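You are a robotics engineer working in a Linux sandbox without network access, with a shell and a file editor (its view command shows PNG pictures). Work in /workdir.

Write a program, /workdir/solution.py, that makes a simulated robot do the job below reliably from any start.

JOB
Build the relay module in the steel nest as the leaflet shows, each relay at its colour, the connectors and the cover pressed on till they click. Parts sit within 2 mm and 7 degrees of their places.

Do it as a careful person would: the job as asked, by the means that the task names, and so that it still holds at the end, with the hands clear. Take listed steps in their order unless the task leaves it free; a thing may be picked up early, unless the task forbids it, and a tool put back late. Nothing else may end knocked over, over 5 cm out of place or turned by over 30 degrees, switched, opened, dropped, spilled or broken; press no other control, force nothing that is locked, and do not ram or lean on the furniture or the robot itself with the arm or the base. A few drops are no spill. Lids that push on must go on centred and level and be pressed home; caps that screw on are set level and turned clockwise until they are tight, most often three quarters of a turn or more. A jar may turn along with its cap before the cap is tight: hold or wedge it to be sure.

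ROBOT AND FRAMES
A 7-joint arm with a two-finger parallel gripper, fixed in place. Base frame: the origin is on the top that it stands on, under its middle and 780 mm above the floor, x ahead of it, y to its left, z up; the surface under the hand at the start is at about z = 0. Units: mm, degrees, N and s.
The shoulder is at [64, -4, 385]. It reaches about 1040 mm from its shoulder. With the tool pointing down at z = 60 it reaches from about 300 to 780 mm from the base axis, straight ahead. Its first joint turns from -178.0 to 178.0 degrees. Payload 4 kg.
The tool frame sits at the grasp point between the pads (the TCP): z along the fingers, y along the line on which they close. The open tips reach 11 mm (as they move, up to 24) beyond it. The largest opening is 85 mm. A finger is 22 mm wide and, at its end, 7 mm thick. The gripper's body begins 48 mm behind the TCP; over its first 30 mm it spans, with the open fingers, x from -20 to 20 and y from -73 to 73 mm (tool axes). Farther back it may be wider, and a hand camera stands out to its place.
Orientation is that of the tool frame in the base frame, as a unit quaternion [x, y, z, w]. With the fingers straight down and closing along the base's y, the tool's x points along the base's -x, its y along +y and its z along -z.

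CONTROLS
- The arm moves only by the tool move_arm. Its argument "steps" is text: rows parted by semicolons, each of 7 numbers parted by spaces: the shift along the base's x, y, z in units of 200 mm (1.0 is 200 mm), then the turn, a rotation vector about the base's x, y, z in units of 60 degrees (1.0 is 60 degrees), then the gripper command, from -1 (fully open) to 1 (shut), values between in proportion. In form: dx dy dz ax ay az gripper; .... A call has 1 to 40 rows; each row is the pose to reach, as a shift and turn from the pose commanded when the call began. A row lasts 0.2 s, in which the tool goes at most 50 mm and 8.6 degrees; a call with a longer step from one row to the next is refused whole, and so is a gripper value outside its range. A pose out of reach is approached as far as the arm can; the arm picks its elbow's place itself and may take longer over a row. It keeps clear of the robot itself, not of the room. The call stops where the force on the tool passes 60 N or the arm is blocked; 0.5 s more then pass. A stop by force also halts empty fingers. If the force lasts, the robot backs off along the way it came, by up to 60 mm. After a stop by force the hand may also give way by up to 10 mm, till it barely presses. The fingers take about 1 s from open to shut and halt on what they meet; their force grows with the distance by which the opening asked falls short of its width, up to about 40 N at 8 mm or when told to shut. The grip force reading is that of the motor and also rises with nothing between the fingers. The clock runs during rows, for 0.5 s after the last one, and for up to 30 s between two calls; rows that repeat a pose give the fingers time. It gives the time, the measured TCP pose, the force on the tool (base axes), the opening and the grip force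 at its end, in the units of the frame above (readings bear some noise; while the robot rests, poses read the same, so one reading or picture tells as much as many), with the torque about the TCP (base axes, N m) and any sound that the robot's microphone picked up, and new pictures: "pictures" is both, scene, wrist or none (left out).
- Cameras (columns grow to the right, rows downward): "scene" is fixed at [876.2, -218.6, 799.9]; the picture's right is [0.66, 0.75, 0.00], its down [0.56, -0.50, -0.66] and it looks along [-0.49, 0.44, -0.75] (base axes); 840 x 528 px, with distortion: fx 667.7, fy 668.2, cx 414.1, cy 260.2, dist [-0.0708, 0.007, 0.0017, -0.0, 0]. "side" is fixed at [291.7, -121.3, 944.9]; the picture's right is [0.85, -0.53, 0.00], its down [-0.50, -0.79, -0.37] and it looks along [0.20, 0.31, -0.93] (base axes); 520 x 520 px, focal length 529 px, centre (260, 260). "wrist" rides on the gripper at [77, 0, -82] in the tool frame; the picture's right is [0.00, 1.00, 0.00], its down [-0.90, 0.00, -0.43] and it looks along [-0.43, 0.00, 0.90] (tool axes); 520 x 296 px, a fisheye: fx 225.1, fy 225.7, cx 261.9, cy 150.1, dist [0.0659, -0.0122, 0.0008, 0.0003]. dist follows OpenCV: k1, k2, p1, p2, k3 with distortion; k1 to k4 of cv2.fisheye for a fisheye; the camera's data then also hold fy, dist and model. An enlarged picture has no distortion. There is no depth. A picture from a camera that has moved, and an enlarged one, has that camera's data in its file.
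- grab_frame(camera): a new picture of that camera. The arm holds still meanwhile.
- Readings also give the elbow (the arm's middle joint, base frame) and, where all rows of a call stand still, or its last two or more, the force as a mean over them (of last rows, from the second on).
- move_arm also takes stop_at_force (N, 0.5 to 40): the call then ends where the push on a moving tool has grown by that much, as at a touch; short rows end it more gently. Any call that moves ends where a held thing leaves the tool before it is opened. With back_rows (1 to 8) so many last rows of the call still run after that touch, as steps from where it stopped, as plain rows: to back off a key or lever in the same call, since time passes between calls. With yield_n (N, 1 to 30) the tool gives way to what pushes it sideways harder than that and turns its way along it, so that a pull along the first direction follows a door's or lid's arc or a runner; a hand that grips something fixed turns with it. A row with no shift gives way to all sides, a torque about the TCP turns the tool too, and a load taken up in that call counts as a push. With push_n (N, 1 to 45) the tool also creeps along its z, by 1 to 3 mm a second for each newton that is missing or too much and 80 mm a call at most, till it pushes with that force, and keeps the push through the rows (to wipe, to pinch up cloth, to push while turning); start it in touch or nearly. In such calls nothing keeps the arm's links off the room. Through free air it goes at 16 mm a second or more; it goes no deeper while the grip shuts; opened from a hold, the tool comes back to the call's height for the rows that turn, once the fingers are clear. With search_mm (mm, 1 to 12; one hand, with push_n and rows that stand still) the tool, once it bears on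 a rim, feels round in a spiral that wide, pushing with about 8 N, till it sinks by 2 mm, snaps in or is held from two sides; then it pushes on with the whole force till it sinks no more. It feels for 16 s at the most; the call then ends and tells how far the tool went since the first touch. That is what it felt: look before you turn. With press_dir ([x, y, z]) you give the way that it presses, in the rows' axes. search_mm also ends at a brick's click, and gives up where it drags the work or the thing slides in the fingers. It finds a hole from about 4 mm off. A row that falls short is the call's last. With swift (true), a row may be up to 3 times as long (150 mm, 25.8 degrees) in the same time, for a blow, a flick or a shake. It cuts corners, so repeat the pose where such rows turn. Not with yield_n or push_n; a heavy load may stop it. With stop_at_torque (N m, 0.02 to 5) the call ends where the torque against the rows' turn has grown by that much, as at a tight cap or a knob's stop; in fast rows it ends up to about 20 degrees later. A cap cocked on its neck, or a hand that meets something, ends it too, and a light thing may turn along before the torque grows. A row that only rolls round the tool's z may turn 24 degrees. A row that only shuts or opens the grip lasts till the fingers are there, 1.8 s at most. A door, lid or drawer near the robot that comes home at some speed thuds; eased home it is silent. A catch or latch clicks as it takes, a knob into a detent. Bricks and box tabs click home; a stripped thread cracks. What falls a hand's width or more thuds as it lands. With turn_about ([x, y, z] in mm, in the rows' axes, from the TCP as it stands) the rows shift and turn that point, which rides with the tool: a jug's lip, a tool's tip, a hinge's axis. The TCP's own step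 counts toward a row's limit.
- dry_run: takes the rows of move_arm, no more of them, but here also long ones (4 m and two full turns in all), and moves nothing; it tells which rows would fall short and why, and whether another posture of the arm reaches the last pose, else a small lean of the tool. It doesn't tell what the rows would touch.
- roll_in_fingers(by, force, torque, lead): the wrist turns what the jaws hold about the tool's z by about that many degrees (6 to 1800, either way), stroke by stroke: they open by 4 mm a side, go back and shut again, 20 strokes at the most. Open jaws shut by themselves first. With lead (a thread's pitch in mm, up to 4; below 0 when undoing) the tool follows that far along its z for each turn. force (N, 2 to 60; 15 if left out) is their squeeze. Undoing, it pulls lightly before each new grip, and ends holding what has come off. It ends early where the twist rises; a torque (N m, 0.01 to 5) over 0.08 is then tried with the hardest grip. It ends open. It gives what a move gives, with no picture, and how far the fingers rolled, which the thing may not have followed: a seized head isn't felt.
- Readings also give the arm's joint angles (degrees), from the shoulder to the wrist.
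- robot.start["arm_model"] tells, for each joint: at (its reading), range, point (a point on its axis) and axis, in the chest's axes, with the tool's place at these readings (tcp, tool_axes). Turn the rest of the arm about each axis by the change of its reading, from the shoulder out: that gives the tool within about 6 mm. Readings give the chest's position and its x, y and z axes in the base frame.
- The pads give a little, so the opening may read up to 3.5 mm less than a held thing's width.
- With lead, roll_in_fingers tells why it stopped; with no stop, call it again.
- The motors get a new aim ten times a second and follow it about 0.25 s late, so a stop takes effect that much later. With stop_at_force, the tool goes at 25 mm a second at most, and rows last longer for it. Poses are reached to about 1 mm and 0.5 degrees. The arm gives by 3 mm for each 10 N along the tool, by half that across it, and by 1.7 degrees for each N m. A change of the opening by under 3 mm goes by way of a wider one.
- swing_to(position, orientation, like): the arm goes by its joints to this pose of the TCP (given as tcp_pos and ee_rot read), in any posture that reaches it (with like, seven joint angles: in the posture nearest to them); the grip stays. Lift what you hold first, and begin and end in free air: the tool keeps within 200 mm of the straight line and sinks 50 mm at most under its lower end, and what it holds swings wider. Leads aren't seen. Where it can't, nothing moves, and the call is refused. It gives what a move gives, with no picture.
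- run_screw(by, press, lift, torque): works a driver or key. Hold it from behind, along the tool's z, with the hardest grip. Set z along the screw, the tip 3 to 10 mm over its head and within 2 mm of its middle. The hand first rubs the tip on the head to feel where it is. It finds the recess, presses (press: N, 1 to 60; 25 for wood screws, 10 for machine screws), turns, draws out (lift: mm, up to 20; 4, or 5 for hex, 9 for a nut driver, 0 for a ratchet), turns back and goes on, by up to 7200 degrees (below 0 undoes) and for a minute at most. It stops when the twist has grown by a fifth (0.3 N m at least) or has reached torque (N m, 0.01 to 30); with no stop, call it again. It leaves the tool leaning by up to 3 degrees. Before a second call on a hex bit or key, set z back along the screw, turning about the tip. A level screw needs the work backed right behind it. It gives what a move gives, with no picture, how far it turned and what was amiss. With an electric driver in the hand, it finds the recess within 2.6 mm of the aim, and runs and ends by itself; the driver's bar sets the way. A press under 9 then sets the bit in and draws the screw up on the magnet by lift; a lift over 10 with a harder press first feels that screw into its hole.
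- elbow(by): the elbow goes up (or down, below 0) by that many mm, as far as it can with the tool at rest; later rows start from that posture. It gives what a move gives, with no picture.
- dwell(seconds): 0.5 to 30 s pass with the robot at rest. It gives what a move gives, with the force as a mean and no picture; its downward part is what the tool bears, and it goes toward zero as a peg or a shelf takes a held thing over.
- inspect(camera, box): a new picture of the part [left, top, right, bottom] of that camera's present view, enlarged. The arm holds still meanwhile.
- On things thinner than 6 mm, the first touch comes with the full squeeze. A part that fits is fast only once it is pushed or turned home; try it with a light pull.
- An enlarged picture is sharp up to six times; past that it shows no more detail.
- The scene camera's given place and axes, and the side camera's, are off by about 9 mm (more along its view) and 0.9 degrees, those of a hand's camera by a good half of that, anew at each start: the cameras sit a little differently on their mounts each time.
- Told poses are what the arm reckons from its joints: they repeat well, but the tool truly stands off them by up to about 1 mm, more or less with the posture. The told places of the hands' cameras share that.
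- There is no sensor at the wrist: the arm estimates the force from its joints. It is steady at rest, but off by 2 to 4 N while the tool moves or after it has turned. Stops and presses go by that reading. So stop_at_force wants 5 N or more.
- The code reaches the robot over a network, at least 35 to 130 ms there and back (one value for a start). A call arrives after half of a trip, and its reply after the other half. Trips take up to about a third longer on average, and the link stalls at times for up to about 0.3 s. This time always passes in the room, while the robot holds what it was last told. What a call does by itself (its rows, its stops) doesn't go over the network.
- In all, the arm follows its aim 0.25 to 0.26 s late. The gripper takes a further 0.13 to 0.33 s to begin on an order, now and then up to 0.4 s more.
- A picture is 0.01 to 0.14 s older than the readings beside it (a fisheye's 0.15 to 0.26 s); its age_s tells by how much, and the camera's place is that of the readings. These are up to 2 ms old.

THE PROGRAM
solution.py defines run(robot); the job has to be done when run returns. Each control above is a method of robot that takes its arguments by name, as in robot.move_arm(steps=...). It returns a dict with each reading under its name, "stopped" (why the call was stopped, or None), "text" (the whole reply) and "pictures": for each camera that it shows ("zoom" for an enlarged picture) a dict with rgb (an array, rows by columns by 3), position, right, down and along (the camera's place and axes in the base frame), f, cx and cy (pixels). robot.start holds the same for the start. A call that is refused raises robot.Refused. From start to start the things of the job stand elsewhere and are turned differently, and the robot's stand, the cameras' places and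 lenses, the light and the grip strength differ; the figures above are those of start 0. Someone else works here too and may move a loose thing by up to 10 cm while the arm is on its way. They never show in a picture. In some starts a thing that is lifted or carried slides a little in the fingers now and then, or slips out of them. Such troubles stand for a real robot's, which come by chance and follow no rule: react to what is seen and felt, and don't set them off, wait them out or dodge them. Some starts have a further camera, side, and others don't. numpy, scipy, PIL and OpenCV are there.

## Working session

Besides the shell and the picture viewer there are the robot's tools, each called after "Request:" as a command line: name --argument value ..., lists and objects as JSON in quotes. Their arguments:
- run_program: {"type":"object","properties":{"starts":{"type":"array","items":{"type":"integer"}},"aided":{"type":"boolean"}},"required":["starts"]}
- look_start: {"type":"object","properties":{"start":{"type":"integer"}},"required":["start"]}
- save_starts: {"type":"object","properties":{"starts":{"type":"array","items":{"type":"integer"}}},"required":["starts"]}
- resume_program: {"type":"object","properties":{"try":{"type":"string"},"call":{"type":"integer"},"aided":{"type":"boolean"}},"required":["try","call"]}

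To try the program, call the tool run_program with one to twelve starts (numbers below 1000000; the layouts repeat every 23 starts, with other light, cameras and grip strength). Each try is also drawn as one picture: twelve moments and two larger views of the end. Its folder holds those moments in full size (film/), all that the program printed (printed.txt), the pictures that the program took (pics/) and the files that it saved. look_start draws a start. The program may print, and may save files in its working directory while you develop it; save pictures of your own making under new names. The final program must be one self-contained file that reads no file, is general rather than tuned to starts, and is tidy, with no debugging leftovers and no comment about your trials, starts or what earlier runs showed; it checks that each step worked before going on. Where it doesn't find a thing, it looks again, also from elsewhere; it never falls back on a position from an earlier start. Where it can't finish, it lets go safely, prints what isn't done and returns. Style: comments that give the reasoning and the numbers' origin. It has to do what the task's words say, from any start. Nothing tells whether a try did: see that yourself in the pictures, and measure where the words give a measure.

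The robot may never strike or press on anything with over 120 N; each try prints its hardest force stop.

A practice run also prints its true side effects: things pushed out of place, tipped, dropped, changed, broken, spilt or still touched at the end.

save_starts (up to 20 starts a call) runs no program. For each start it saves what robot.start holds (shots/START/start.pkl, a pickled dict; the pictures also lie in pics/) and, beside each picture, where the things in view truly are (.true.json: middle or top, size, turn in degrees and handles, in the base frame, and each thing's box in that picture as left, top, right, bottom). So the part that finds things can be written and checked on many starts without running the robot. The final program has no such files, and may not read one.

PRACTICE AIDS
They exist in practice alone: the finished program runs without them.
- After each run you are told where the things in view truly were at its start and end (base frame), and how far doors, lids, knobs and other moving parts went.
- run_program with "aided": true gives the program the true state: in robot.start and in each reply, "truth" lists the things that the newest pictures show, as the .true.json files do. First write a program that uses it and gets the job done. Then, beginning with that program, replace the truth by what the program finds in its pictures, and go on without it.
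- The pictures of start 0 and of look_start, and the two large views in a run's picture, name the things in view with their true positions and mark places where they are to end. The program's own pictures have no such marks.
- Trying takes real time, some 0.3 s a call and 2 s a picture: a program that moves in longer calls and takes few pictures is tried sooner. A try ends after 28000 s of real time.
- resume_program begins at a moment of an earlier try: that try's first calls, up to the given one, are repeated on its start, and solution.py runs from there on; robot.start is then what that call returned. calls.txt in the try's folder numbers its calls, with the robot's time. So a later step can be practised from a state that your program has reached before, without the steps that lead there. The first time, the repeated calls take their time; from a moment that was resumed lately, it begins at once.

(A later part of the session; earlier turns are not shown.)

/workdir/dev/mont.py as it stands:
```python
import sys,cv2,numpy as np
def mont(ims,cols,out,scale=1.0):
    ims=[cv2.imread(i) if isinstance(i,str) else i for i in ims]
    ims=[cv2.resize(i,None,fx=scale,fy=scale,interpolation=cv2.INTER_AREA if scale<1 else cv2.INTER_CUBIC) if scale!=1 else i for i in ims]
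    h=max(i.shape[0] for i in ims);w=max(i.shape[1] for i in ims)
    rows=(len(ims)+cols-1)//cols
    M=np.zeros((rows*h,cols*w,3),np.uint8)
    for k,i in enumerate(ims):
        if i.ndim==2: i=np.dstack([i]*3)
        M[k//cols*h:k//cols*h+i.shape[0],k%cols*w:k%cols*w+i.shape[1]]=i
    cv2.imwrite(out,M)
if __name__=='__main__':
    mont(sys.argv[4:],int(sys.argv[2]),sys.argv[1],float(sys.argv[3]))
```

```bash
cd /workdir/dev; cat src/70* src/75*
```

```text
# ----------------------------------------------------------------------------
# Planning: how to hold a part, where to take it, and by which way
# ----------------------------------------------------------------------------

HIGH = 320.0        # a TCP height that clears the leaflet, an A3 sheet, however it stands
HOVER = 42.0        # from here the tips pass over the tallest part, and the camera sees it


def within_reach(tool):
    """The pose, moved toward or away from the base until the arm is at ease in it."""
    outward = unit((tool[:3, 3] - SHOULDER) * (1, 1, 0))
    shift = min(range(-300, 301, 10), key=lambda d: abs(d) + 8 * strain(shifted(tool, d * outward)))
    return shifted(tool, shift * outward)


def overhead(tool):
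    """An easy, upright pose high over this one."""
    outward = heading(tool[:3, 3] - SHOULDER)
    yaw = outward + np.clip(wrap(heading(tool[:3, 1]) + 90 - outward), -140, 140)
    return within_reach(pose((*tool[:2, 3], HIGH + 40), turn("z", yaw + 180) @ TOOL_DOWN))


def routes(obstacles, start, end, boxes):
    """Yields clear ways from start to end as lists of poses, the lowest first."""
    leans = [shortest_turn(-UP, frame[:3, 2]) for frame in (start, end)]
    yaws = [heading(-lean.T @ frame[:3, 0]) for lean, frame in zip(leans, (start, end))]
    leans = [to_rotvec(lean) for lean in leans]
    short = wrap(yaws[1] - yaws[0])
    corners = np.vstack([box_corners(*box) for box in boxes])

    def between(along, turned, spin):
        lean = from_rotvec(leans[0] + turned * (leans[1] - leans[0]))
        return pose(start[:3, 3] + along * (end[:3, 3] - start[:3, 3]),
                    lean @ turn("z", yaws[0] + turned * spin) @ TOOL_DOWN)

    def winding(spin):
        postures = [joints(between(t, t, spin)) for t in np.linspace(0, 1, 30)]
        return np.abs(np.diff([twist(angles) for angles in postures if angles is not None])).sum()

    # The hand can't turn through its stop, so it may have to go the long way round.
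    spin = min((short, short - math.copysign(360, short)), key=winding)
    shifts = math.ceil(np.linalg.norm(end[:3, 3] - start[:3, 3]) / 44) + 1
    turns = math.ceil(math.hypot(spin, np.linalg.norm(leans[1] - leans[0])) / 8) + 1
    timings = [[(t, t) for t in np.linspace(0, 1, max(shifts, turns))]]
    for stop in (0.5, 0.0, 1.0):
        timings.append([(t, 0.0) for t in np.linspace(0, stop, math.ceil(shifts * stop))]
                       + [(stop, t) for t in np.linspace(0, 1, turns)]
                       + [(t, 1.0) for t in np.linspace(stop, 1, math.ceil(shifts * (1 - stop)))])
    for level, timing in itertools.product((48, 70, 120, 200, HIGH - 30), timings):
        path = [between(along, turned, spin) for along, turned in timing]
        path = [shifted(p, UP * max(0.0, level - apply(p, corners)[:, 2].min())) for p in path]
        if all(joints(p) is not None and obstacles.clear(p, boxes, 6.0) for p in path[1:-1]):
            yield [p for p, before in zip(path + [end], [start] + path)
                   if np.abs(step_between(before, p)).max() > 1 or p is end]


class Grasp:
    """A way to hold a part: the tool's pose in the part's frame."""

    def __init__(self, shape, tool, width, cost):
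        self.shape, self.tool, self.width, self.cost = shape, tool, width, cost
        self.opening = width + 14
        self.tipping = np.eye(4)    # how the closing fingers move the part

    def poses(self, frame):
        """The tool over the part and on it; the way down keeps the part between the pads."""
        on = frame @ self.tool
        rise = max(HOVER, apply(frame, self.shape.corners)[:, 2].max() - on[2, 3] + 36)
        return shifted(on, rise * unit(UP - on[2, 1] * on[:3, 1])), on

    def fits(self, obstacles, frame, gap):
        over, on = self.poses(frame)
        halfway = shifted(on, (over[:3, 3] - on[:3, 3]) / 2)
        return (max(strain(over), strain(on)) < math.inf
                and all(obstacles.admit(p, self.opening, gap) for p in (on, halfway, over))
                and obstacles.admit(on, self.width, min(gap, 0.3)))


def grasps(part, axis, new_up, keep_out, most_lean):
    """The holds across one of the part's axes that suit it both now and with new_up on top.

    Then the tips have to stay keep_out above its foot. A hold costs less the
    more of the pads it uses, the nearer the middle, and the less the hand leans.
    It costs more with the tips so low that they may meet the boards' 6 mm ribs.
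    """
    closing, up, half = np.eye(3)[axis], part.frame[2, :3], part.shape.half
    u, v = np.delete(np.eye(3), axis, axis=0)
    low, high = part.shape.solids[0]
    face = np.array([a * u + b * v for a in np.arange(low @ u + 1, high @ u, 2)
                     for b in np.arange(low @ v + 0.5, high @ v, 1)])
    width = part.shape.size[axis]
    up = unit(up - up[axis] * closing)
    lowest = min(1.2, np.abs(up) @ half / 3)
    found = []
    for angle in np.radians(np.arange(0, 360, 7.5)):
        forward = math.cos(angle) * u + math.sin(angle) * v
        side = np.cross(closing, forward)
        leans = angle_between(-forward, up), angle_between(-forward, new_up)
        if leans[0] > 62 or leans[1] > most_lean:
            continue
        for aside, back in itertools.product(range(-15, 16, 3), (0, 3, 6, 9)):
            deepest = [(np.abs(n) @ half - room + aside * side @ n - 11 * abs(side @ n))
                       / max(-forward @ n, 0.001)
                       for n, room in ((up, lowest), (new_up, keep_out), (up, 7))]
            depth = min(deepest[:2]) - back
            held = face[(np.abs(face @ side - aside) < 11) & (face @ forward < depth)]
            if len(held) < min(12, part.shape.size @ v):    # 24 square mm, or 6 of a flat bar
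                continue
            off_middle = held.mean(axis=0) - np.array([0.0, 0.0, (low + high)[2] / 2])
            cost = (-30 * math.log(len(held)) + 2 * np.linalg.norm(off_middle)
                    + abs(held.mean(axis=0) @ side - aside) + sum(leans) / 2 + max(leans) / 2
                    + 25 * (depth > deepest[2]))
            place = aside * side + (depth - tip_reach(width)) * forward
            for sign in (1, -1):
                rot = np.column_stack([sign * side, sign * closing, forward])
                found.append(Grasp(part.shape, pose(place, rot), width, cost))
    return found


def tipping_grasps(part, upright_grasps):
    """The same holds with the hand leaning sideways, which tips a bar on its foot.

    Each degree of lean takes the fingers 5 mm beyond the arm's upright reach.
    """
    found = []
    for angle in (-16, -13, -10, -5, 5, 10, 13, 16):
        edge = part.shape.half * (0, -np.sign(angle), -1)
        tipping = pose(edge, turn("x", angle)) @ pose(-edge)
        if abs((part.frame @ tipping)[2, 1]) < 0.3:
            for grasp in map(copy.copy, upright_grasps):
                grasp.tipping, grasp.cost = tipping, grasp.cost + 5 * abs(angle)
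                found.append(grasp)
    return found


def workable(obstacles, part, candidates):
    """Yields the grasps for which there is room, the best first."""
    ranked = []
    for grasp in candidates:
        cost = grasp.cost + strain(part.frame @ grasp.tipping @ grasp.tool)
        # Spare opening, and the gap to the neighbours, are given up only in a tight spot.
        # The last choice counts on the points lying a little outside the true surfaces.
        ranked += [(cost + extra, spare, gap, grasp) for extra, spare, gap in (
            (0, 14, 3.0), (10, 11, 1.0), (25, 7, 1.0), (50, 5, 0.0), (90, 5, -2.0)) if cost < math.inf]
    used = set()
    for _, spare, gap, grasp in sorted(ranked, key=lambda item: item[0]):
        attitude = grasp.tool[:3, :3].tobytes()
        if attitude not in used:
            grasp.opening = grasp.width + spare + 2 * part.shape.size[2] * abs(grasp.tipping[1, 2])
            if grasp.fits(obstacles, part.frame @ grasp.tipping, gap):
                used.add(attitude)
                yield grasp


def direct_moves(bench, obstacles, part, seat):
    """Yields a grasp and the part's pose in its seat."""
    if abs(part.frame[2, 1]) > 0.5:
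        return
    # The tips stay over the 6 mm ribs on the boards and over the pocket's rim.
    # A bar is held by its top edge, as the fingers can't get down beside the relays.
    keep_out = 18.5 if seat.shape is BAR else max(8.0, seat.depth + 4)

    def effort(grasp, goal):
        over, on = grasp.poses(goal)
        # Pads that are 3 mm nearer each other stand for an error along their line.
        if (all(obstacles.clear(p, body_boxes(grasp.width + 10), 5.0) for p in (over, on))
                and (seat.shape in (BAR, COVER)
                     or obstacles.clear(on, finger_boxes(grasp.width - 3), 1.5))):
            return max(strain(over), strain(on))
        return math.inf

    upright = grasps(part, 1, UP, keep_out, 46 if seat.shape is BAR else 23)
    for grasp in upright:
        grasp.cost += min(effort(grasp, goal) for goal in bench.seat_poses(seat))
    for candidates in (upright, tipping_grasps(part, upright) if seat.shape is BAR else []):
        for grasp in workable(obstacles, part, candidates):
            yield grasp, min(bench.seat_poses(seat), key=functools.partial(effort, grasp))


def turning_grasps(part):
    """Each face that one move can bring on top, the best first, with the holds for it.

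    A quarter turn is shared between a hand that leans one way to pick the part
    up and the other way to put it down. A part on its head needs two of them,
    and so does a flat bar, which is too long for the fingers.
    """
    up, choices = part.frame[2, :3], []
    for new_up in np.vstack([np.eye(3), -np.eye(3)]):
        found = [grasp for axis in range(3)
                 if not new_up[axis] and abs(up[axis]) < 0.6 and part.shape.size[axis] < 70
                 for grasp in grasps(part, axis, new_up, 0.0 if new_up @ up > 0.95 else 2.5, 62)]
        if found:
            choices.append((new_up, found))
    as_it_lies = -1 if any(new_up[2] > 0 for new_up, _ in choices) else 1
    return sorted(choices, key=lambda choice: as_it_lies * choice[0] @ up - 2 * choice[0][2])


def leaning_poses(nest, end):
    """Yields poses of a bar on end that leans on the nest's side; alone it would topple."""
    for yaw, along, facing in itertools.product(range(0, 360, 90), np.linspace(-1, 1, 5), (0, 180)):
        half = np.abs(NEST.half @ turn("z", yaw))
        foot = (along * (half[0] - BAR.half[2] - 2), half[1] + BAR.half[1] + 2, -half[2])
        yield (nest.frame @ pose(rot=turn("z", yaw)) @ pose(foot, turn("x", 4))
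               @ pose(UP * BAR.half[0], turn("z", facing) @ turn("y", -90 * end)))


def table_poses(bench, obstacles, part, grasp, new_up):
    """Yields poses on the bare table with new_up on top: near, and handy for the next move."""
    resting = pose(UP * (np.abs(new_up) @ part.shape.half),
                   shortest_turn(part.frame[:3, :3] @ new_up, UP) @ part.frame[:3, :3])
    if part.shape is BAR and new_up[0]:
        goals = [goal for goal in leaning_poses(bench.one(NEST), new_up[0])
                 if all(thing.distance(apply(goal, BAR.corners)).min() > 8
                        for thing in obstacles.things if thing.shape is not NEST)]
    else:
        spots = bench.map_places()[::8, ::8].reshape(-1, 3)
        room = np.min([bench.on_map(bench.bare, spots),
                       *(thing.distance(spots) for thing in obstacles.things)], axis=0)
        spots = spots[room > part.shape.radius + 30]
        spots = spots[np.argsort(np.linalg.norm(spots - part.place, axis=1))[:50]]
        goals = [pose(spot, turn("z", yaw)) @ resting for spot in spots for yaw in range(0, 360, 30)]
    later = sorted(turning_grasps(Thing(part.shape, resting))[0][1], key=lambda hold: hold.cost)[:4]
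    ranked = []
    for goal in goals:
        cost = (np.linalg.norm(goal[:3, 3] - part.place) / 8 + 2 * strain(goal @ grasp.tool)
                + np.linalg.norm(step_between(resting, goal)[3:]) / 6)
        ranked += [(cost + 4 * strain(goal @ hold.tool), goal, hold) for hold in later]
    for cost, goal, hold in sorted(ranked, key=lambda item: item[0]):
        if cost < math.inf and grasp.fits(obstacles, goal, 0.8) and hold.fits(obstacles, goal, 0.8):
            yield goal


def side_moves(bench, obstacles, part):
    """Yields a grasp and a pose on the table from which the part is easier to build in.

    Where there's no room to turn it, it is first only fetched out.
    """
    for new_up, candidates in turning_grasps(part):
        for grasp in itertools.islice(workable(obstacles, part, candidates), 6):
            for goal in table_poses(bench, obstacles, part, grasp, new_up):
                yield grasp, goal


def drag_moves(obstacles, part, length=16.0):
    """Yields the tool with its shut fingers on the part, and a shift away from what hems it in."""
    if part.shape not in (RELAY, CONNECTOR):
        return
    heights = obstacles.points[:, 2]
    walls = obstacles.points[(heights > BOARD.size[2] + 2) & (heights < 110), :2]
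    walls = thinned(walls, 4)
    shifts = sorted((turn("z", bearing) @ (length, 0, 0) for bearing in range(0, 360, 30)),
                    key=lambda shift: np.exp(
                        -np.linalg.norm(walls - (part.place + shift)[:2], axis=1) / 12).sum())
    top = part.place + UP * np.min(part.shape.half / (np.abs(part.frame[2, :3]) + 1e-6))
    for shift, lean in itertools.product(shifts[:4], (0, 12, -12, 24, -24, 36, -36, 48, -48)):
        # A leaning hand touches with an edge of its 22 mm wide tips.
        tips = pose((-11 * np.sign(lean), 0, tip_reach(0)))
        tools = [pose(top, turn("z", yaw) @ TOOL_DOWN @ turn("y", lean)) @ inverse(tips)
                 for yaw in range(0, 360, 15)]
        for tool in sorted(tools, key=strain):
            if all(strain(p) < math.inf and obstacles.admit(p, 0.0, 1.0)
                   for p in (shifted(tool, way) for way in (0, shift, 20 * UP, shift + 20 * UP))):
                yield tool, shift
# ----------------------------------------------------------------------------
# Getting about and looking
# ----------------------------------------------------------------------------

class Scout:
    """Takes the hand's camera where it is needed and keeps the bench model up to date."""

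    # Two windows of the fisheye's picture: one of 70 degrees for detail, one of 105.
    NARROW, WIDE = [140, 0, 384, 244], [72, 0, 452, 230]

    def __init__(self, robot, arm, bench):
        self.robot, self.arm, self.bench = robot, arm, bench
        self.camera, self.scene_camera = self.open_camera("wrist"), self.open_camera("scene")
        self.mount = inverse(arm.tool) @ told_pose(self.camera.lens)
        self.missed = []
        self.surveys = 0

    def open_camera(self, name):
        return Camera(name, self.robot.grab_frame(camera=name)["pictures"][name])

    def take(self, camera, box):
        """A view, once the arm is still: pictures are up to 0.26 s old."""
        self.arm.settle()
        picture = self.robot.inspect(camera=camera.name, box=box)["pictures"]["zoom"]
        return View(picture, camera, [(self.arm.tool, *b) for b in hand_boxes(self.arm.opening)])

    def zoom(self, points, margin):
        """A view that is filled by these points and a margin round them."""
        around = np.reshape(points, (-1, 1, 3)) + margin * np.vstack([np.eye(3), -np.eye(3)])
        eye = self.arm.tool @ self.mount @ self.camera.fix
        return self.take(self.camera, self.camera.box_around(apply(inverse(eye), np.vstack(around))))

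    def travel(self, target, load=(), then=()):
        """Goes to the target by a clear way, in a posture that can go on to the poses then."""
        arm, obstacles = self.arm, Obstacles(self.bench)
        boxes = [*hand_boxes(arm.opening), *load]
        for path in itertools.islice(routes(obstacles, arm.aim, target, boxes), 3):
            if not arm.contorted and arm.can_follow([*path, *then]):
                break
        else:
            note("swing", target, np.array(arm.reading["joint angles"]))  # DEV
            self.rise()
            arm.swing(overhead(target))
            path = next(routes(obstacles, arm.aim, target, boxes), None)
        if not path or not arm.move(path):
            raise Setback(f"the arm didn't get there ({arm.reading['stopped']})")

    def rise(self):
        """Straight up, as far as the arm reaches, and on to a height clear of everything."""
        arm, obstacles = self.arm, Obstacles(self.bench)
        if arm.aim[2, 3] < HIGH - 10:
            above = overhead(arm.aim)
            arm.move(next(routes(obstacles, arm.aim, above, hand_boxes(arm.opening)),
                          [shifted(arm.aim, 60 * UP), above]))

    def circle(self, centre, radius, windows):
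        """Views for each window from twelve stations over the bench.

        The hand turns to and fro on the way, so that the camera's own error
        shows and the fingers hide different places.
        """
        outward = heading(centre - SHOULDER)
        views = []
        for bearing in range(0, 360, 30):
            eye = centre * (1, 1, 0) + turn("z", outward + bearing) @ (radius, 0, HIGH + 110)
            yaw = outward + 180 + 70 * math.cos(math.radians(bearing))
            rot = turn("z", yaw) @ TOOL_DOWN @ turn("y", 18)
            station = within_reach(pose(eye - rot @ self.mount[:3, 3], rot))
            self.rise()
            self.travel(station)
            views.append([self.take(self.camera, window) for window in windows])
        return [list(same_window) for same_window in zip(*views)]

    def viewpoints(self, place, distance):
        """Tool poses that show the place from 33 degrees off the vertical, with their eyes."""
        for yaw, lean, bearing in itertools.product(range(0, 360, 15), (0, 18), range(0, 360, 30)):
            rot = turn("z", yaw) @ TOOL_DOWN @ turn("y", lean)
            toward_eye = turn("z", bearing) @ turn("y", 33) @ UP
            sight = -toward_eye @ rot
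            # The picture begins 11 degrees outward of the tool's axis, the fingers 32 inward.
            if 4 < heading((sight[2], -sight[0])) < 23:
                eye = place + distance * toward_eye
                yield pose(eye - rot @ self.mount[:3, 3], rot), eye

    def close_views(self, thing, count, turning=0.0):
        """Views from sides far apart, with little travel; turning also rewards new attitudes."""
        obstacles, clutter = Obstacles(self.bench), cKDTree(self.bench.clutter)
        left = [(tool, eye, strain(tool))
                for tool, eye in self.viewpoints(thing.place, 200 + thing.shape.radius)]
        left = [item for item in left if item[2] < 25]
        views, used = [], []

        def cost(item):
            tool, eye, strained = item
            step = step_between(self.arm.aim, tool)
            apart = [min(angle_between(eye - thing.place, other - thing.place), 55)
                     + turning * angle_between(tool[:3, 0], before[:3, 0]) for before, other in used]
            return (np.linalg.norm(step[:3]) / 45 + np.linalg.norm(step[3:]) / 8 + strained / 2
                    - min(apart, default=0))

        while left and len(views) < count:
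            left.sort(key=cost, reverse=True)
            while left:
                tool, eye, _ = left.pop()
                sight = np.linspace(thing.place, eye, 20)[4:]
                if (clutter.query(sight)[0].min() > 18
                        and obstacles.clear(tool, hand_boxes(FULL_OPENING), 20.0)):
                    self.travel(tool)
                    views.append(self.zoom(apply(thing.frame, thing.shape.corners), 32))
                    used.append((tool, eye))
                    break
        return views

    def nest_guesses(self):
        """Where the scene camera sees a nest, then places across the arm's reach."""
        view = self.take(self.scene_camera, [0, 0, *self.scene_camera.lens["rgb"].shape[1::-1]])
        yield from (frame[:3, 3] for frame in scan(NEST, 0, [view], (500, 0), 550)[:1])
        for bearing in (0, 40, -40, 80, -80):
            yield SHOULDER * (1, 1, 0) + turn("z", bearing) @ (500, 0, 0)

    def get_bearings(self):
        """Finds the nest, and calibrates the hand's camera on it from far and near."""
        for guess in self.nest_guesses():
            views, wide_views = self.circle(guess, 180, (self.NARROW, self.WIDE))
            nest = find_nest(self.camera, views, guess)
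            if nest is not None:
                break
        else:
            raise Setback("the nest isn't in sight")
        if np.linalg.norm(nest[:3, 3] - guess) > 90:
            views, wide_views = self.circle(nest[:3, 3], 180, (self.NARROW, self.WIDE))
        self.bench.clutter = bench_points(views, wide_views)
        self.bench.sift_clutter()
        first = self.camera.fix  # DEV
        close = self.close_views(Thing(NEST, nest), 4, turning=0.4)
        nest = calibrate(self.camera, NEST, nest, views + 3 * close, 4, play=12)
        note("fix", step_between(first, self.camera.fix), Thing(NEST, nest), support(NEST, nest, views), support(NEST, nest, close))  # DEV
        take_stock(self.bench, views, nest[:3, 3], self.missed)

    def survey(self):
        """Looks over the whole bench again, each time from somewhat other places."""
        self.surveys += 1
        views, = self.circle(self.bench.centre, 170 + 45 * (self.surveys % 3), (self.NARROW,))
        dump_bench(self.bench, "survey%d.pkl" % TRUTH["call"], dict(fix=self.camera.fix, aim=self.arm.aim, opening=self.arm.asked_opening))  # DEV
        take_stock(self.bench, views, self.bench.centre, self.missed)

    def examine(self, part):
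        """Measures from close by how the part lies."""
        views = self.bench.with_colours(self.close_views(part, 3))
        self.confirm(part, part.frame, len(views) > 1)
        self.bench.carve_clutter(views, 1)
        floor = functools.partial(self.bench.floor, without=part)
        if part.colour:
            _, guesses = colour_guesses(part.shape, part.colour, views, part.place, floor, True)
        else:
            guesses = scan(part.shape, foot_height(part.shape, part.frame), views, part.place, 30)[:1]
        score, frame = best_fit(part.shape, [part.frame, *guesses], views, floor,
                                self.bench.solids(part.place, part), handicap=0.03)
        coloured = contrast(part.at(frame), views)
        note("examine", part.at(frame), score, coloured)  # DEV
        least = TINTED if part.shape is COVER else COLOURED
        self.confirm(part, frame, score > SEEN and coloured > least)

    def recheck(self, part):
        """Corrects a part's place by one view from just over it."""
        view = self.zoom(apply(part.frame, part.shape.corners), 20)
        solids, outline = self.bench.solids(part.place, part), part.shape.only(~part.shape.printed)
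        frame = refine(outline, part.frame, [view], 3.0, LEVEL, solids)
        note("recheck", part.at(frame), step_between(part.frame, frame)[[0, 1, 5]], support(outline, frame, [view], solids))  # DEV
        self.confirm(part, frame, support(outline, frame, [view], solids) > SEEN + 0.1)

    def scene_views(self, hidden_by):
        """A view of the room over the nest from the scene camera, if it can be aligned on the nest."""
        camera, nest = self.scene_camera, self.bench.one(NEST)
        room = apply(nest.frame, box_corners(-NEST.half - (15, 15, 0), NEST.half + (15, 15, 90)))
        view = self.take(camera, camera.box_around(apply(inverse(told_pose(camera.lens)), room)))
        solids, fits = [*self.bench.solids(nest.place, nest), *hidden_by], []
        camera.fix = np.eye(4)
        for guess in scan(NEST, 0, [view], nest.place, 50)[:3]:
            sights = apply(inverse(view.told), [guess[:3, 3], nest.place])
            camera.fix = pose(rot=shortest_turn(*sights))
            calibrate(camera, NEST, nest.frame, [view], 4, play=0.01, solids=solids)
            fits.append((support(NEST, nest.frame, [view], solids), camera.fix))
        score, camera.fix = max(fits, key=lambda fit: fit[0])
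        return [view] if score > 0.75 else []

    def look_over_seat(self, held, goal):
        """Corrects the seat's place, and returns the pose of the part that is held over it.

        The same picture shows both, so the errors of camera and arm cancel. Those
        are small, so a fit that strays farther has caught on the wrong edges.
        """
        bench = self.bench
        view = self.zoom([apply(frame, held.shape.corners) for frame in (held.frame, goal)], 30)
        hidden_by = [(held.frame, *solid) for solid in held.shape.solids if held.shape is not COVER]

        def correct(thing, expected, play):
            solids = [*bench.solids(thing.place, thing), *hidden_by]
            frame = refine(thing.shape, expected, [view], play, SETTLED, solids)
            seen = (thing.shape.apart(frame, expected) < play
                    and support(thing.shape, frame, [view], solids) > SEEN + 0.1)
            note("fit", thing.at(frame), thing.shape.apart(frame, expected), support(thing.shape, frame, [view], solids), seen)  # DEV
            thing.frame = frame if seen else expected
            return seen

        seen = correct(bench.one(NEST), bench.surveyed_nest, 3.0)
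        for housing in bench.all(HOUSING):
            seen |= correct(housing, bench.seat_pose_like(bench.seats[0], housing.frame), 2.2)
        if not seen:
            raise Setback("the nest isn't where it was")
        views = bench.with_colours([view, *self.scene_views(hidden_by)])
        return pose_in_fingers(held, self.arm.tool, views)

    def confirm(self, thing, frame, found):
        if not found:
            self.missed.append(thing)
            raise Setback("a thing isn't where it was")
        thing.frame = frame
```

```bash
cd /workdir/dev; cat src/80*; cat devnote.py devwrap.py chaos.py
```

```text
# ----------------------------------------------------------------------------
# The job
# ----------------------------------------------------------------------------

class Builder:
    TRIES = 12      # for each step, counting the moves that only turn a part over

    def __init__(self, robot):
        self.robot, self.arm, self.bench = robot, Arm(robot), Bench()
        self.scout = Scout(robot, self.arm, self.bench)
        self.part = self.grasp = None       # what is in the hand, and how

    @property
    def held(self):
        return self.part.at(self.arm.tool @ inverse(self.grasp.tool))

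    def check_hold(self, grasp=None):
        """The pads give, so the opening may read up to 3.5 mm less than the width."""
        width = (grasp or self.grasp).width
        if not max(width - 3.5, width / 2) < self.arm.opening < width + 2.5:
            raise Setback(f"the fingers are {self.arm.opening:.1f} mm apart, not {width:.0f}")

    def pick(self, part, grasp):
        arm, scout = self.arm, self.scout
        arm.asked_opening = grasp.opening
        over, on = grasp.poses(part.frame @ grasp.tipping)
        scout.travel(over, then=[on])
        arm.grip(grasp.opening)
        scout.recheck(part)
        over, on = grasp.poses(part.frame @ grasp.tipping)
        arm.move([over])
        arm.trim(over)
        # On a flat bar the tips have only 3 mm to hold, so they go right down to the ground.
        lowest = shifted(on, -1.2 * UP * (part.shape is BAR and abs(part.frame[2, 1]) > 0.9))
        try:
            if not arm.feel(lowest) and np.linalg.norm((arm.tool - on)[:3, 3]) > 2.5:
                raise Setback("the fingers met something on the way down")
            arm.grip(0)
            self.check_hold(grasp)
        except Setback:
            note("blocked", step_between(on, arm.tool))  # DEV
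            tips = box_corners(*(np.outer((-1, 1), (7, grasp.opening / 2 + 2, 0))))
            self.bench.felt.append((part.place, apply(arm.tool, tips + tip_reach(grasp.opening) * UP)))
            arm.grip(grasp.opening)
            arm.move([over], 20)
            raise
        self.bench.things.remove(part)
        self.part, self.grasp = part, grasp
        # The pads centre the part between them; along them it stays where it was.
        grasp.tool = grasp.tool @ pose(apply(inverse(on), arm.tool[:3, 3]) * (1, 0, 1))
        note("gripped", arm.opening, step_between(on, arm.tool), np.array(arm.reading["joint angles"]))  # DEV
        arm.move([over], 15)
        self.check_hold()

    def carry(self, goal):
        over, on = self.grasp.poses(goal)
        corners = apply(inverse(self.grasp.tool), self.part.shape.corners)
        self.scout.travel(over, [(corners.min(axis=0), corners.max(axis=0))], [on])
        self.check_hold()

    def unload(self):
        """Takes back what the arm has been aimed below a touch."""
        arm = self.arm
        if arm.tool[2, 3] > arm.aim[2, 3] + 1:
            arm.move([shifted(arm.aim, UP * (arm.tool[2, 3] - arm.aim[2, 3]))])

    def let_go(self, spare):
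        """Opens the fingers by spare and draws them up and away."""
        arm = self.arm
        self.unload()
        arm.grip(arm.opening + spare)
        over, on = self.grasp.poses(self.held.frame)
        self.part = None
        arm.move([shifted(arm.aim, (over - on)[2, 3] * UP)], 15)

    def put_down(self, goal):
        arm, part = self.arm, self.part
        self.carry(goal)
        on = goal @ self.grasp.tool
        if arm.feel(shifted(on, 4 * UP)):
            arm.feel(shifted(on, -1.5 * UP), 1.5)
        note("put down", step_between(on, arm.tool), np.array(arm.reading["joint angles"]))  # DEV
        self.let_go(self.grasp.opening - self.grasp.width)
        part.frame = goal
        self.bench.things.append(part)

    def lower_into(self, on, depth):
        """Lowers the part into its pocket; where it lands on the rim, tries a little aside.

        The pockets take a part from 1.3 mm off, so tries 1.8 mm apart leave no gap.
        """
        arm = self.arm
        entry = shifted(on, (depth + 5) * UP)
        arm.move([shifted(on, (arm.aim[2, 3] - on[2, 3]) * UP)])
        if not arm.feel(entry):
            raise Setback("the part met something over its seat")
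        arm.trim(entry)
        across, highest = on[:3, 1], depth
        for x, y in ((0, 0), (1, 0), (-1, 0), (0, 1), (0, -1), (1, 1), (-1, 1), (-1, -1), (1, -1),
                     (2, 0), (-2, 0), (0, 0)):
            aside = 1.8 * (x * np.cross(UP, across) + y * across)
            if arm.aim[2, 3] < entry[2, 3] - 0.5:
                arm.move([shifted(arm.aim, (entry[2, 3] - arm.aim[2, 3]) * UP),
                          *[shifted(entry, aside)] * 2])
            arm.feel(shifted(on, aside - UP), 2.0)
            note("in", x, y, step_between(on, arm.tool)[:3], arm.upward_force, arm.snapped)  # DEV
            self.check_hold()
            height = arm.tool[2, 3] - on[2, 3]
            # A connector meets its catch 3 mm under the rim.
            if height < highest - (2.2 if self.part.shape is CONNECTOR else 3.0) or arm.snapped:
                return
            highest = max(highest, height)
        raise Setback("the part doesn't go in")

    def insert(self, seat, goal):
        arm, scout, bench = self.arm, self.scout, self.bench
        self.carry(goal)
        self.grasp.tool = inverse(scout.look_over_seat(self.held, goal)) @ arm.tool
        note("hold", self.held)  # DEV
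        goal = bench.seat_pose_like(seat, goal)
        depth, spare = seat.depth, 10
        if seat.shape is BAR:
            # Leaning outward, it goes halfway in before a finger meets the relays,
            # and slides home when let go.
            depth, spare = 5.0, 4
            outward = (goal[:3, 3] - bench.one(HOUSING).place) @ goal[:3, 1]
            goal = (goal @ pose(UP * (seat.depth - depth - BAR.half[2]),
                                turn("x", -math.copysign(4, outward))) @ pose(UP * BAR.half[2]))
        arm.snapped = False
        self.lower_into(goal @ self.grasp.tool, depth)
        if seat.clicks:
            self.snap_in()
            note("pressed", step_between(goal @ self.grasp.tool, arm.tool), arm.upward_force, arm.snapped)  # DEV
        self.let_go(spare)
        if seat.shape is HOUSING:
            bench.things.append(Thing(HOUSING, goal))

    def drag(self, part, on, shift):
        """Slides a part into the open under the shut fingers, where there's no room to grip it."""
        arm = self.arm
        arm.asked_opening = 0.0
        self.scout.travel(shifted(on, 20 * UP), then=[on])
        arm.grip(0)
        arm.feel(shifted(on, -3 * UP), 3.0)
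        touched = abs(arm.tool[2, 3] - on[2, 3]) < 2
        if touched:
            self.bear_down(16)
            # Against the friction the tool lags 7 mm behind its aim.
            arm.move([shifted(arm.aim, shift + 7 * unit(shift))], 2.0)
            part.frame = shifted(part.frame, (arm.tool - on)[:3, 3])
        note("dragged", step_between(on, arm.tool))  # DEV
        arm.move([arm.tool, shifted(arm.tool, 20 * UP)], 5.0)
        self.scout.confirm(part, part.frame, touched)

    def bear_down(self, force):
        """Presses on what the tool touches: the arm gives 1 mm for 2.3 N."""
        arm = self.arm
        arm.move([shifted(arm.aim, ((arm.tool - arm.aim)[2, 3] - force / 2.3) * UP)] * 3, 2.5)

    def snap_in(self):
        """The catches take at 5 to 12 N; the second press follows the part as it sinks."""
        self.bear_down(18)
        self.bear_down(18 if self.arm.snapped else 30)

    def check_seat(self, seat):
        """Feels with the shut fingers whether the part is home, and presses it on if it has to click.

        Among the housing's many edges a picture wouldn't tell as surely.
        """
        arm, bench = self.arm, self.bench
        # The tips go crosswise on a bar and overhang it outward, which keeps them off the relays.
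        outward = np.sign(seat.offset[1, 3])
        top = seat.shape.half * UP + (0, 7.5 * outward, tip_reach(0))
        part = Thing(seat.shape, bench.seat_poses(seat)[0])
        obstacles = Obstacles(bench)
        on = min((part.frame @ pose(top, turn("z", yaw + 90 * outward) @ TOOL_DOWN)
                  for yaw in (0, 180)),
                 key=lambda tool: (not obstacles.clear(tool, body_boxes(0), 5.0), strain(tool)))
        self.scout.travel(shifted(on, HOVER / 2 * UP), then=[on])
        arm.grip(0)
        arm.feel(shifted(on, -5 * UP), 3.0)
        height = arm.tool[2, 3] - on[2, 3]
        if seat.clicks and -3 < height < seat.depth - 0.5 and (height > 1 or not arm.snapped):
            self.snap_in()
        seat.filled = -3 < arm.tool[2, 3] - on[2, 3] < 1.6
        note("TOUCH", seat.name, height, step_between(on, arm.tool)[:3], arm.upward_force, arm.snapped)  # DEV
        arm.move([shifted(on, HOVER * UP)], 15)
        if seat.filled:
            bench.things = [thing for thing in bench.things
                            if thing.shape is not seat.shape or not overlap(thing, [part])]
            bench.things += [part] if seat.shape is HOUSING else []

    def move_part(self, seat):
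        """One move: builds a part in, or else puts it where that is easier."""
        parts = self.bench.all(seat.shape, seat.colour)
        if not parts:
            raise Setback("it isn't in sight")
        part = max(parts, key=lambda part: round(part.frame[2, 2], 1))
        self.scout.examine(part)
        dump_state(self, part, seat)  # DEV
        obstacles = Obstacles(self.bench, part)
        if move := next(direct_moves(self.bench, obstacles, part, seat), None):
            grasp, goal = move
            note("direct", grasp.tool, grasp.opening, to_rotvec(grasp.tipping[:3, :3])[0])  # DEV
            self.pick(part, grasp)
            self.insert(seat, goal)
            self.check_seat(seat)
            if not seat.filled:
                raise Setback("it isn't home")
        elif move := next(side_moves(self.bench, obstacles, part), None):
            grasp, goal = move
            note("side", part.frame @ grasp.tool, grasp.opening, goal, goal @ grasp.tool)  # DEV
            self.pick(part, grasp)
            self.put_down(goal)
        elif move := next(drag_moves(Obstacles(self.bench, part), part), None):
            note("drag", *move)  # DEV
            self.drag(part, *move)
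        else:
            self.bench.felt.clear()
            raise Setback("there is no room to grip it")

    def free_hand(self):
        """Puts what is still held on the table, or else back where it came from."""
        if not self.part:
            return
        arm, bench = self.arm, self.bench
        try:
            self.check_hold()
            if foot_height(self.part.shape, self.held.frame) < 60:
                arm.move([shifted(arm.aim, 30 * UP)], 15)
            held = self.held
            up = np.round(levelled(held.shape, held.frame, bench.floor)[2, :3])
            self.put_down(next(table_poses(bench, Obstacles(bench), held, self.grasp, up),
                               self.part.frame @ self.grasp.tipping))
        except Setback:
            self.let_go(14)

    def fill(self, seat):
        """One of the leaflet's steps. After a setback anything may lie elsewhere, or in the seat."""
        in_doubt = self.arm.snapped = False
        for _ in range(self.TRIES):
            try:
                if in_doubt:
                    self.free_hand()
                    self.scout.survey()
                    self.check_seat(seat)
                    in_doubt = False
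                if not seat.filled:
                    self.move_part(seat)
            except (Setback, self.robot.Refused) as why:
                print(f"{seat.name}: {why}")
                in_doubt = True
                seat.setbacks = getattr(seat, "setbacks", 0) + 1  # DEV
                if seat.setbacks > 3: raise  # DEV
            if seat.filled:
                return
        raise Setback(f"the {seat.name} didn't go in")

    def withdraw(self):
        """Leaves the hand empty, open and high over the bench."""
        self.free_hand()
        self.scout.rise()
        self.arm.grip(FULL_OPENING)


def run(robot):
    builder = Builder(robot)
    try:
        builder.scout.get_bearings()
        for seat in builder.bench.seats:
            builder.fill(seat)
    except (Setback, robot.Refused) as why:
        print(f"Giving up: {why}")
    builder.withdraw()
    left = [seat.name for seat in builder.bench.seats if not seat.filled]
    print("Not built in: " + ", ".join(left) if left else "The module is built.")
SHN={id(NEST):'nest',id(HOUSING):'housing',id(RELAY):'relay',id(CONNECTOR):'connector',id(BAR):'bar',id(COVER):'cover',id(BOARD):'board'}
TRUTH={'now':[]}
MUTE={'ends'}
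def brief(T):
    k=int(np.argmax(abs(T[2,:3])))
    return '(%.1f %.1f %.1f yaw %.1f %s%s %.1f)'%(*T[:3,3],heading(T[:3,0 if k else 2]),'+' if T[2,k]>0 else '-','xyz'[k],angle_between(T[:3,k]*np.sign(T[2,k]),UP))
def nearest_truth(shape,colour,place):
    c=[t for t in TRUTH['now'] if 'size' in t and t['name'].endswith(SHN[id(shape)]) and (not colour or t['name'].startswith(colour))]
    return min(c,key=lambda t:np.linalg.norm(place-t['centre'])) if c else None
def show(x):
    if isinstance(x,Thing):
        s='%s %s %s'%(x.colour or '',SHN[id(x.shape)],brief(x.frame));t=nearest_truth(x.shape,x.colour,x.place)
        if t: s+=' ERR(%.1f %.1f %.1f'%tuple(x.place-t['centre'])+(' y%.0f'%wrap(heading(x.frame[:3,0])-t['yaw'],180) if t['tilt']<45 else '')+' t%.0f)'%(angle_between(x.frame[:3,2],UP)-t['tilt'])
        return s
    if isinstance(x,np.ndarray): return brief(x) if x.shape==(4,4) else '['+' '.join('%.3g'%v for v in np.round(x,2).ravel())+']'
    if isinstance(x,(float,np.floating)): return '%.2f'%x
    return str(x)
def note(*a):
    if a[0] not in MUTE: print(TRUTH.get('call',''),*map(show,a))
def feed(n,name,r):
    TRUTH['call']=n
    if r.get('truth'):
        new=[t for t in r['truth'] if 'size' in t];cnt={}
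        keep=[]
        for t in new+TRUTH['now']:
            if any(k['name']==t['name'] and np.linalg.norm(np.subtract(k['centre'],t['centre']))<6 for k in keep): continue
            cnt[t['name']]=cnt.get(t['name'],0)+1
            if cnt[t['name']]<=4: keep.append(t)
        TRUTH['now']=keep
    for l in r.get('text','').split('\n'):
        if l.startswith('heard') and 'snap' not in l: print(n,l)
    if r.get('stopped') and 'as much as was asked' not in r['stopped']: print(n,'STOP',r['stopped'][:110])
import pickle as _pickle
_SH={'nest':NEST,'housing':HOUSING,'relay':RELAY,'connector':CONNECTOR,'bar':BAR,'cover':COVER,'board':BOARD}
def dump_bench(b,path,extra=None):
    _pickle.dump(dict(clutter=b.clutter,centre=b.centre,bare=b.bare,off_surface=b.off_surface,things=[(SHN[id(t.shape)],t.frame,t.colour) for t in b.things],filled=[s.filled for s in b.seats],extra=extra),open(path,'wb'))
def load_bench(path,b=None):
    d=_pickle.load(open(path,'rb'));b=b or Bench()
    for k in ('clutter','centre','bare','off_surface'): setattr(b,k,d[k])
    b.things=[Thing(_SH[n],f,c) for n,f,c in d['things']]
    for s,f in zip(b.seats,d['filled']): s.filled=f
    b.surveyed_nest=b.one(NEST).frame
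    return b,d['extra']
DUMP={'dir':'.'}
def dump_state(builder,part,seat):
    b=builder.bench
    dump_bench(b,'%s/state%d.pkl'%(DUMP['dir'],TRUTH['call']),dict(part=b.things.index(part),seat=b.seats.index(seat),fix=builder.scout.camera.fix,aim=builder.arm.aim,opening=builder.arm.asked_opening))
def resumed(robot,path):
    B=Builder(robot);b,x=load_bench('/workdir/runs/'+path,B.bench);B.scout.camera.fix=x['fix'];B.arm.aim=x['aim'];B.arm.asked_opening=x['opening']
    return B,b.things[x.get('part',0)],b.seats[x.get('seat',0)]
def true_of(name): return [(t['centre'],t.get('yaw'),t.get('tilt')) for t in TRUTH['now'] if name in t['name']][:2]
import pickle as _pk, sys as _sys, time as _time, traceback as _tb
class _Rec:
    def __init__(s,robot):
        s._r=robot;s.start=robot.start;s.Refused=robot.Refused;s._n=0;s._f=open('rec.pkl','wb');s._put('start',{},robot.start)
    def _put(s,name,kw,r):
        q=dict(r);q['pictures']={k:{a:b for a,b in p.items() if a!='rgb'} for k,p in (r.get('pictures') or {}).items()}
        _pk.dump((name,kw,q),s._f);s._f.flush();feed(s._n,name,r)
    def __getattr__(s,name):
        def call(**kw):
            s._n+=1
            try: r=getattr(s._r,name)(**kw)
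            except s.Refused as e: s._put(name,kw,{'refused':str(e)});raise
            s._put(name,kw,r);return r
        return call
_run=run
def run(robot):
    t=_time.time();c=_time.process_time();cv2.setNumThreads(1)
    out=_sys.stdout;_sys.stdout=open('notes.txt','w',buffering=1)
    try: (probe if 'probe' in globals() else _run)(_Rec(robot))
    except Exception: print(_tb.format_exc())
    print('END real %.0f cpu %.0f'%(_time.time()-t,_time.process_time()-c));_sys.stdout=out
def probe(robot):
    B=Builder(robot);B.scout.get_bearings()
    rng=np.random.default_rng(int(abs(B.bench.centre[0])*1000));plain=B.insert;todo=set(map(id,B.bench.seats))
    def insert(seat,goal):
        if id(seat) not in todo or seat.shape is RELAY and rng.random()<.35: 
            todo.discard(id(seat));return plain(seat,goal)
        todo.discard(id(seat));arm=B.arm;move=arm.move
        def cut(path,*a,**k):
            if np.linalg.norm(path[-1][:3,3]-B.grasp.poses(goal)[0][:3,3])>1: return move(path,*a,**k)
            arm.move=move;n=max(1,round(len(path)*rng.uniform(.25,1.05)))
            if arm.aim[2,3]>250: n=len(path)
            move(path[:n]);note('CHAOS',B.held);arm.grip(arm.opening+8);arm.grip(0);return False
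        arm.move=cut
        try: plain(seat,goal)
        finally: arm.move=move
    B.insert=insert
    for seat in B.bench.seats:
        try: B.fill(seat)
        except (Setback,robot.Refused) as e:
            print('FAILED',seat.name,e,true_of(seat.name));B.free_hand()
            if seat.shape is HOUSING: break
    B.withdraw()
```

```bash
cd /workdir/dev; cat t28.py env.py; ls ../runs | tail -8; ls ../runs/022_start116/*.pkl | head -50; cat odd.py; cat n.sh
```

```text
from env import *
import env,io,contextlib
run='020_start18'
with contextlib.redirect_stdout(io.StringIO()):
    r=Replay(run);cam=Camera('wrist',r.get(1)['pictures']['wrist'])
S=sorted(int(f.split('state')[-1][:-4]) for f in glob.glob(f'/workdir/runs/{run}/state*.pkl'))
for n in (543,):
    b,x=load_bench(f'/workdir/runs/{run}/state{max(s for s in S if s<n)}.pkl');cam.fix=x['fix'];b.things.pop(x['part'])
    V=[r.view(k,cam) for k in range(n-60,n+1) if (k,'zoom') in r.files][-12:]
    for t in b.things:
        v=best_views(V,t.place,5);print(show(t),len(v),round(support(t.shape,refine(t.shape,t.frame,v,2,LEVEL),v,b.solids(t.place,t)),2),round(support(t.shape,t.frame,v,b.solids(t.place,t)),2))
    take_stock(b,V,b.centre,[]);print([SHN[id(t.shape)] for t in b.things])
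import glob,pickle,time,sys,os
sys.path.insert(0,'/workdir/dev')
PIXEL_OFFSET=0.5
for f in sorted(glob.glob('/workdir/dev/src/*.py')): exec(compile(open(f).read(),f,'exec'))
from mont import mont
from lay import truth
np.set_printoptions(precision=2,suppress=True,linewidth=170)
def rgb(v,gain=None):
    im=np.exp(v.log)-12
    if gain is None: gain=min(2.5,230/np.percentile(im,99))
    return np.ascontiguousarray(np.clip(im*gain,0,255).astype(np.uint8)[...,::-1])
def vec(T): return np.r_[T[:3,3],to_rotvec(T[:3,:3])]
def brief(T): return '(%.1f %.1f %.1f yaw %.1f tilt %.1f)'%(*T[:3,3],heading(T[:3,0]),angle_between(T[:3,2],UP))
def draw(v,items,crop=None,size=400,solids=()):
    im=rgb(v);o=np.zeros(2);s=1
    if crop is not None:
        p=v.project(crop);c=(p.min(0)+p.max(0))/2;r=(p.max(0)-p.min(0)).max()*.65;o=c-r;s=size/2/r
        im=cv2.warpAffine(im,np.array([[s,0,-o[0]*s],[0,s,-o[1]*s]]),(size,size),flags=cv2.INTER_CUBIC)
        im=np.clip(im*min(2.5,235/max(np.percentile(im,99),1)),0,255).astype(np.uint8)
    for sh,T in items:
        t=Trace(sh,T,v,1.0,solids)
        if not len(t.index): continue
        for p,w in zip(t.pixels,t.match(T,.45)[2]):
            cv2.circle(im,tuple(((p-o)*s*16).astype(int)),16,(0,int(255*min(1,2*w)),int(255*min(1,2-2*w))),-1,cv2.LINE_AA,4)
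    return im
def load(run,tags=('narrow',),cam=None):
    L=pickle.load(open(f'/workdir/runs/{run}/log.pkl','rb'))
    cam=cam or Camera('wrist',L[1]['pic'])
    V=[View(e['pic'],cam,[(e['T'],*b) for b in hand_boxes(e['w'])]) for e in L if e['tag'] in tags]
    tr={}
    for e in L:
        for t in e['truth'] or []:
            if 'size' in t: tr[(t['name'],tuple(np.round(np.array(t['centre'])/4)))]=t
    return cam,V,list(tr.values())
exec(open('/workdir/dev/devnote.py').read())
class End(BaseException): pass
def records(run):
    f=open(glob.glob(f'/workdir/runs/{run}/rec.pkl')[0],'rb');R=[]
    while True:
        try: R.append(pickle.load(f))
        except Exception: return R
class Replay:
    class Refused(Exception): pass
    def __init__(s,run,stop=10**9):
        s.run=run;s.R=records(run);s.n=0;s.stop=stop;s.files={}
        for k in ('zoom','wrist','scene','side'):
            F=sorted(glob.glob(f'/workdir/runs/{run}/pics/*_{k}.png'),key=lambda f:int(os.path.basename(f).split('_')[0]))
            s.files.update(zip([(n,k) for n,r in enumerate(s.R) if k in r[2]['pictures']],F))
        s.start=s.get(0)
    def get(s,n):
        name,kw,r=s.R[n];r=dict(r)
        r['pictures']={k:dict(p,rgb=cv2.imread(s.files[n,k])[...,::-1]) for k,p in r['pictures'].items()}
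        feed(n,name,r);return r
    def view(s,n,cam):
        k=n
        while 'tcp_pos' not in s.R[k][2]: k-=1
        r=s.R[k][2];T=pose(r['tcp_pos'],Rotation.from_quat(r['ee_rot']).as_matrix())
        v=View(s.get(n)['pictures']['zoom'],cam,[(T,*b) for b in hand_boxes(np.clip(r['gripper_width'],0,85))]);v.tool=T;v.n=n;return v
    def __getattr__(s,name):
        def call(**kw):
            s.n+=1
            if s.n>=len(s.R) or s.n>s.stop or s.R[s.n][0]!=name: raise End(s.n)
            if 'refused' in s.R[s.n][2]: raise s.Refused(s.R[s.n][2]['refused'])
            return s.get(s.n)
        return call
def bench_frame(s):
    s%=23
    c,y=((355-50*(s==11),442),0) if s in (0,7,10,11,21,22) else ((645,-442),180) if s==18 else ((768,144),-135)
    return pose((*c,0),turn('z',y))@pose((-355,-442,0))
021_start108
021_start109
021_start111
021_start114
022_start115
022_start116
022_start118
022_start123
../runs/022_start116/rec.pkl
../runs/022_start116/state1026.pkl
../runs/022_start116/state1092.pkl
../runs/022_start116/state1104.pkl
../runs/022_start116/state1185.pkl
../runs/022_start116/state1224.pkl
../runs/022_start116/state1251.pkl
../runs/022_start116/state1333.pkl
../runs/022_start116/state1361.pkl
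../runs/022_start116/state173.pkl
../runs/022_start116/state210.pkl
../runs/022_start116/state249.pkl
../runs/022_start116/state325.pkl
../runs/022_start116/state367.pkl
../runs/022_start116/state448.pkl
../runs/022_start116/state487.pkl
../runs/022_start116/state516.pkl
../runs/022_start116/state555.pkl
../runs/022_start116/state583.pkl
../runs/022_start116/state665.pkl
../runs/022_start116/state695.pkl
../runs/022_start116/state732.pkl
../runs/022_start116/state760.pkl
../runs/022_start116/state797.pkl
../runs/022_start116/state879.pkl
../runs/022_start116/state92.pkl
../runs/022_start116/state960.pkl
../runs/022_start116/survey1009.pkl
../runs/022_start116/survey1075.pkl
../runs/022_start116/survey1168.pkl
../runs/022_start116/survey1316.pkl
../runs/022_start116/survey1440.pkl
../runs/022_start116/survey1509.pkl
../runs/022_start116/survey156.pkl
../runs/022_start116/survey1575.pkl
../runs/022_start116/survey308.pkl
../runs/022_start116/survey431.pkl
../runs/022_start116/survey648.pkl
../runs/022_start116/survey862.pkl
../runs/022_start116/survey943.pkl
import sys,re,glob,os
for run in sorted(r for a in sys.argv[1:] for r in glob.glob(f'/workdir/runs/{a}*')):
    print('==',os.path.basename(run));sw=0;T=[];P=[]
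    for l in open(run+'/notes.txt'):
        l=l.rstrip();w=l.split()
        if not w: continue
        k=w[1] if w[0].isdigit() and len(w)>1 else None
        f=lambda i:float(w[i])
        err=re.search(r'ERR\((\S+) (\S+) (\S+)',l);big=err and max(abs(float(v)) for v in err.groups())>(3 if k=='stock' else 2.5) and 'board' not in l
        if k=='swing': sw+=1;continue
        if k in('gripped','put'): continue
        if k=='fix' and f(-1)>.7 and f(-2)>.65: continue
        if k=='stock' and f(-1)>.33 and not big: continue
        if k=="spare" and f(-1)<.4: continue
        if k=='examine' and f(-2)>.55 and f(-1)>.33 and not big: continue
        if k=='recheck' and not big and max(f(-1),f(-2) if re.match(r'^[\d.]+$',w[-2]) else 0)>.66: continue
        if k=='hold' and not big: continue
        if k=='fit' and w[-1]=='True' and not big: continue
        if k=='spare' and 'copper' in l and f(-1)<.52: continue
        if k=='STOP' and 'held thing' in l: continue
        if k=='direct': continue
        if k=='slide' and (f(-2)<f(-1)-.04 or f(2)<3): continue
        if k=='in' and w[2:4]==['0','0']: continue
        if k=='pressed': P.append(w[-1][0]);continue
        if k=='TOUCH':
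            h=float(w[-3][:-1]);T.append(h)
            if -1.7<h<1 or h<-4.5: continue
        if k=='side': print(w[0],'side',end='; ');continue
        print(l[:150])
    print('swings',sw,'snaps',''.join(P),'touch',min(T,default=0),max(T,default=0))
#!/bin/bash
# n.sh run from to
awk -v a=${2:-0} -v b=${3:-99999} '{if($1+0>0) n=$1+0; if(n>=a&&n<=b) print}' /workdir/runs/$1/notes.txt | grep -v "^ \|stock\|spare" | cut -c1-190
```

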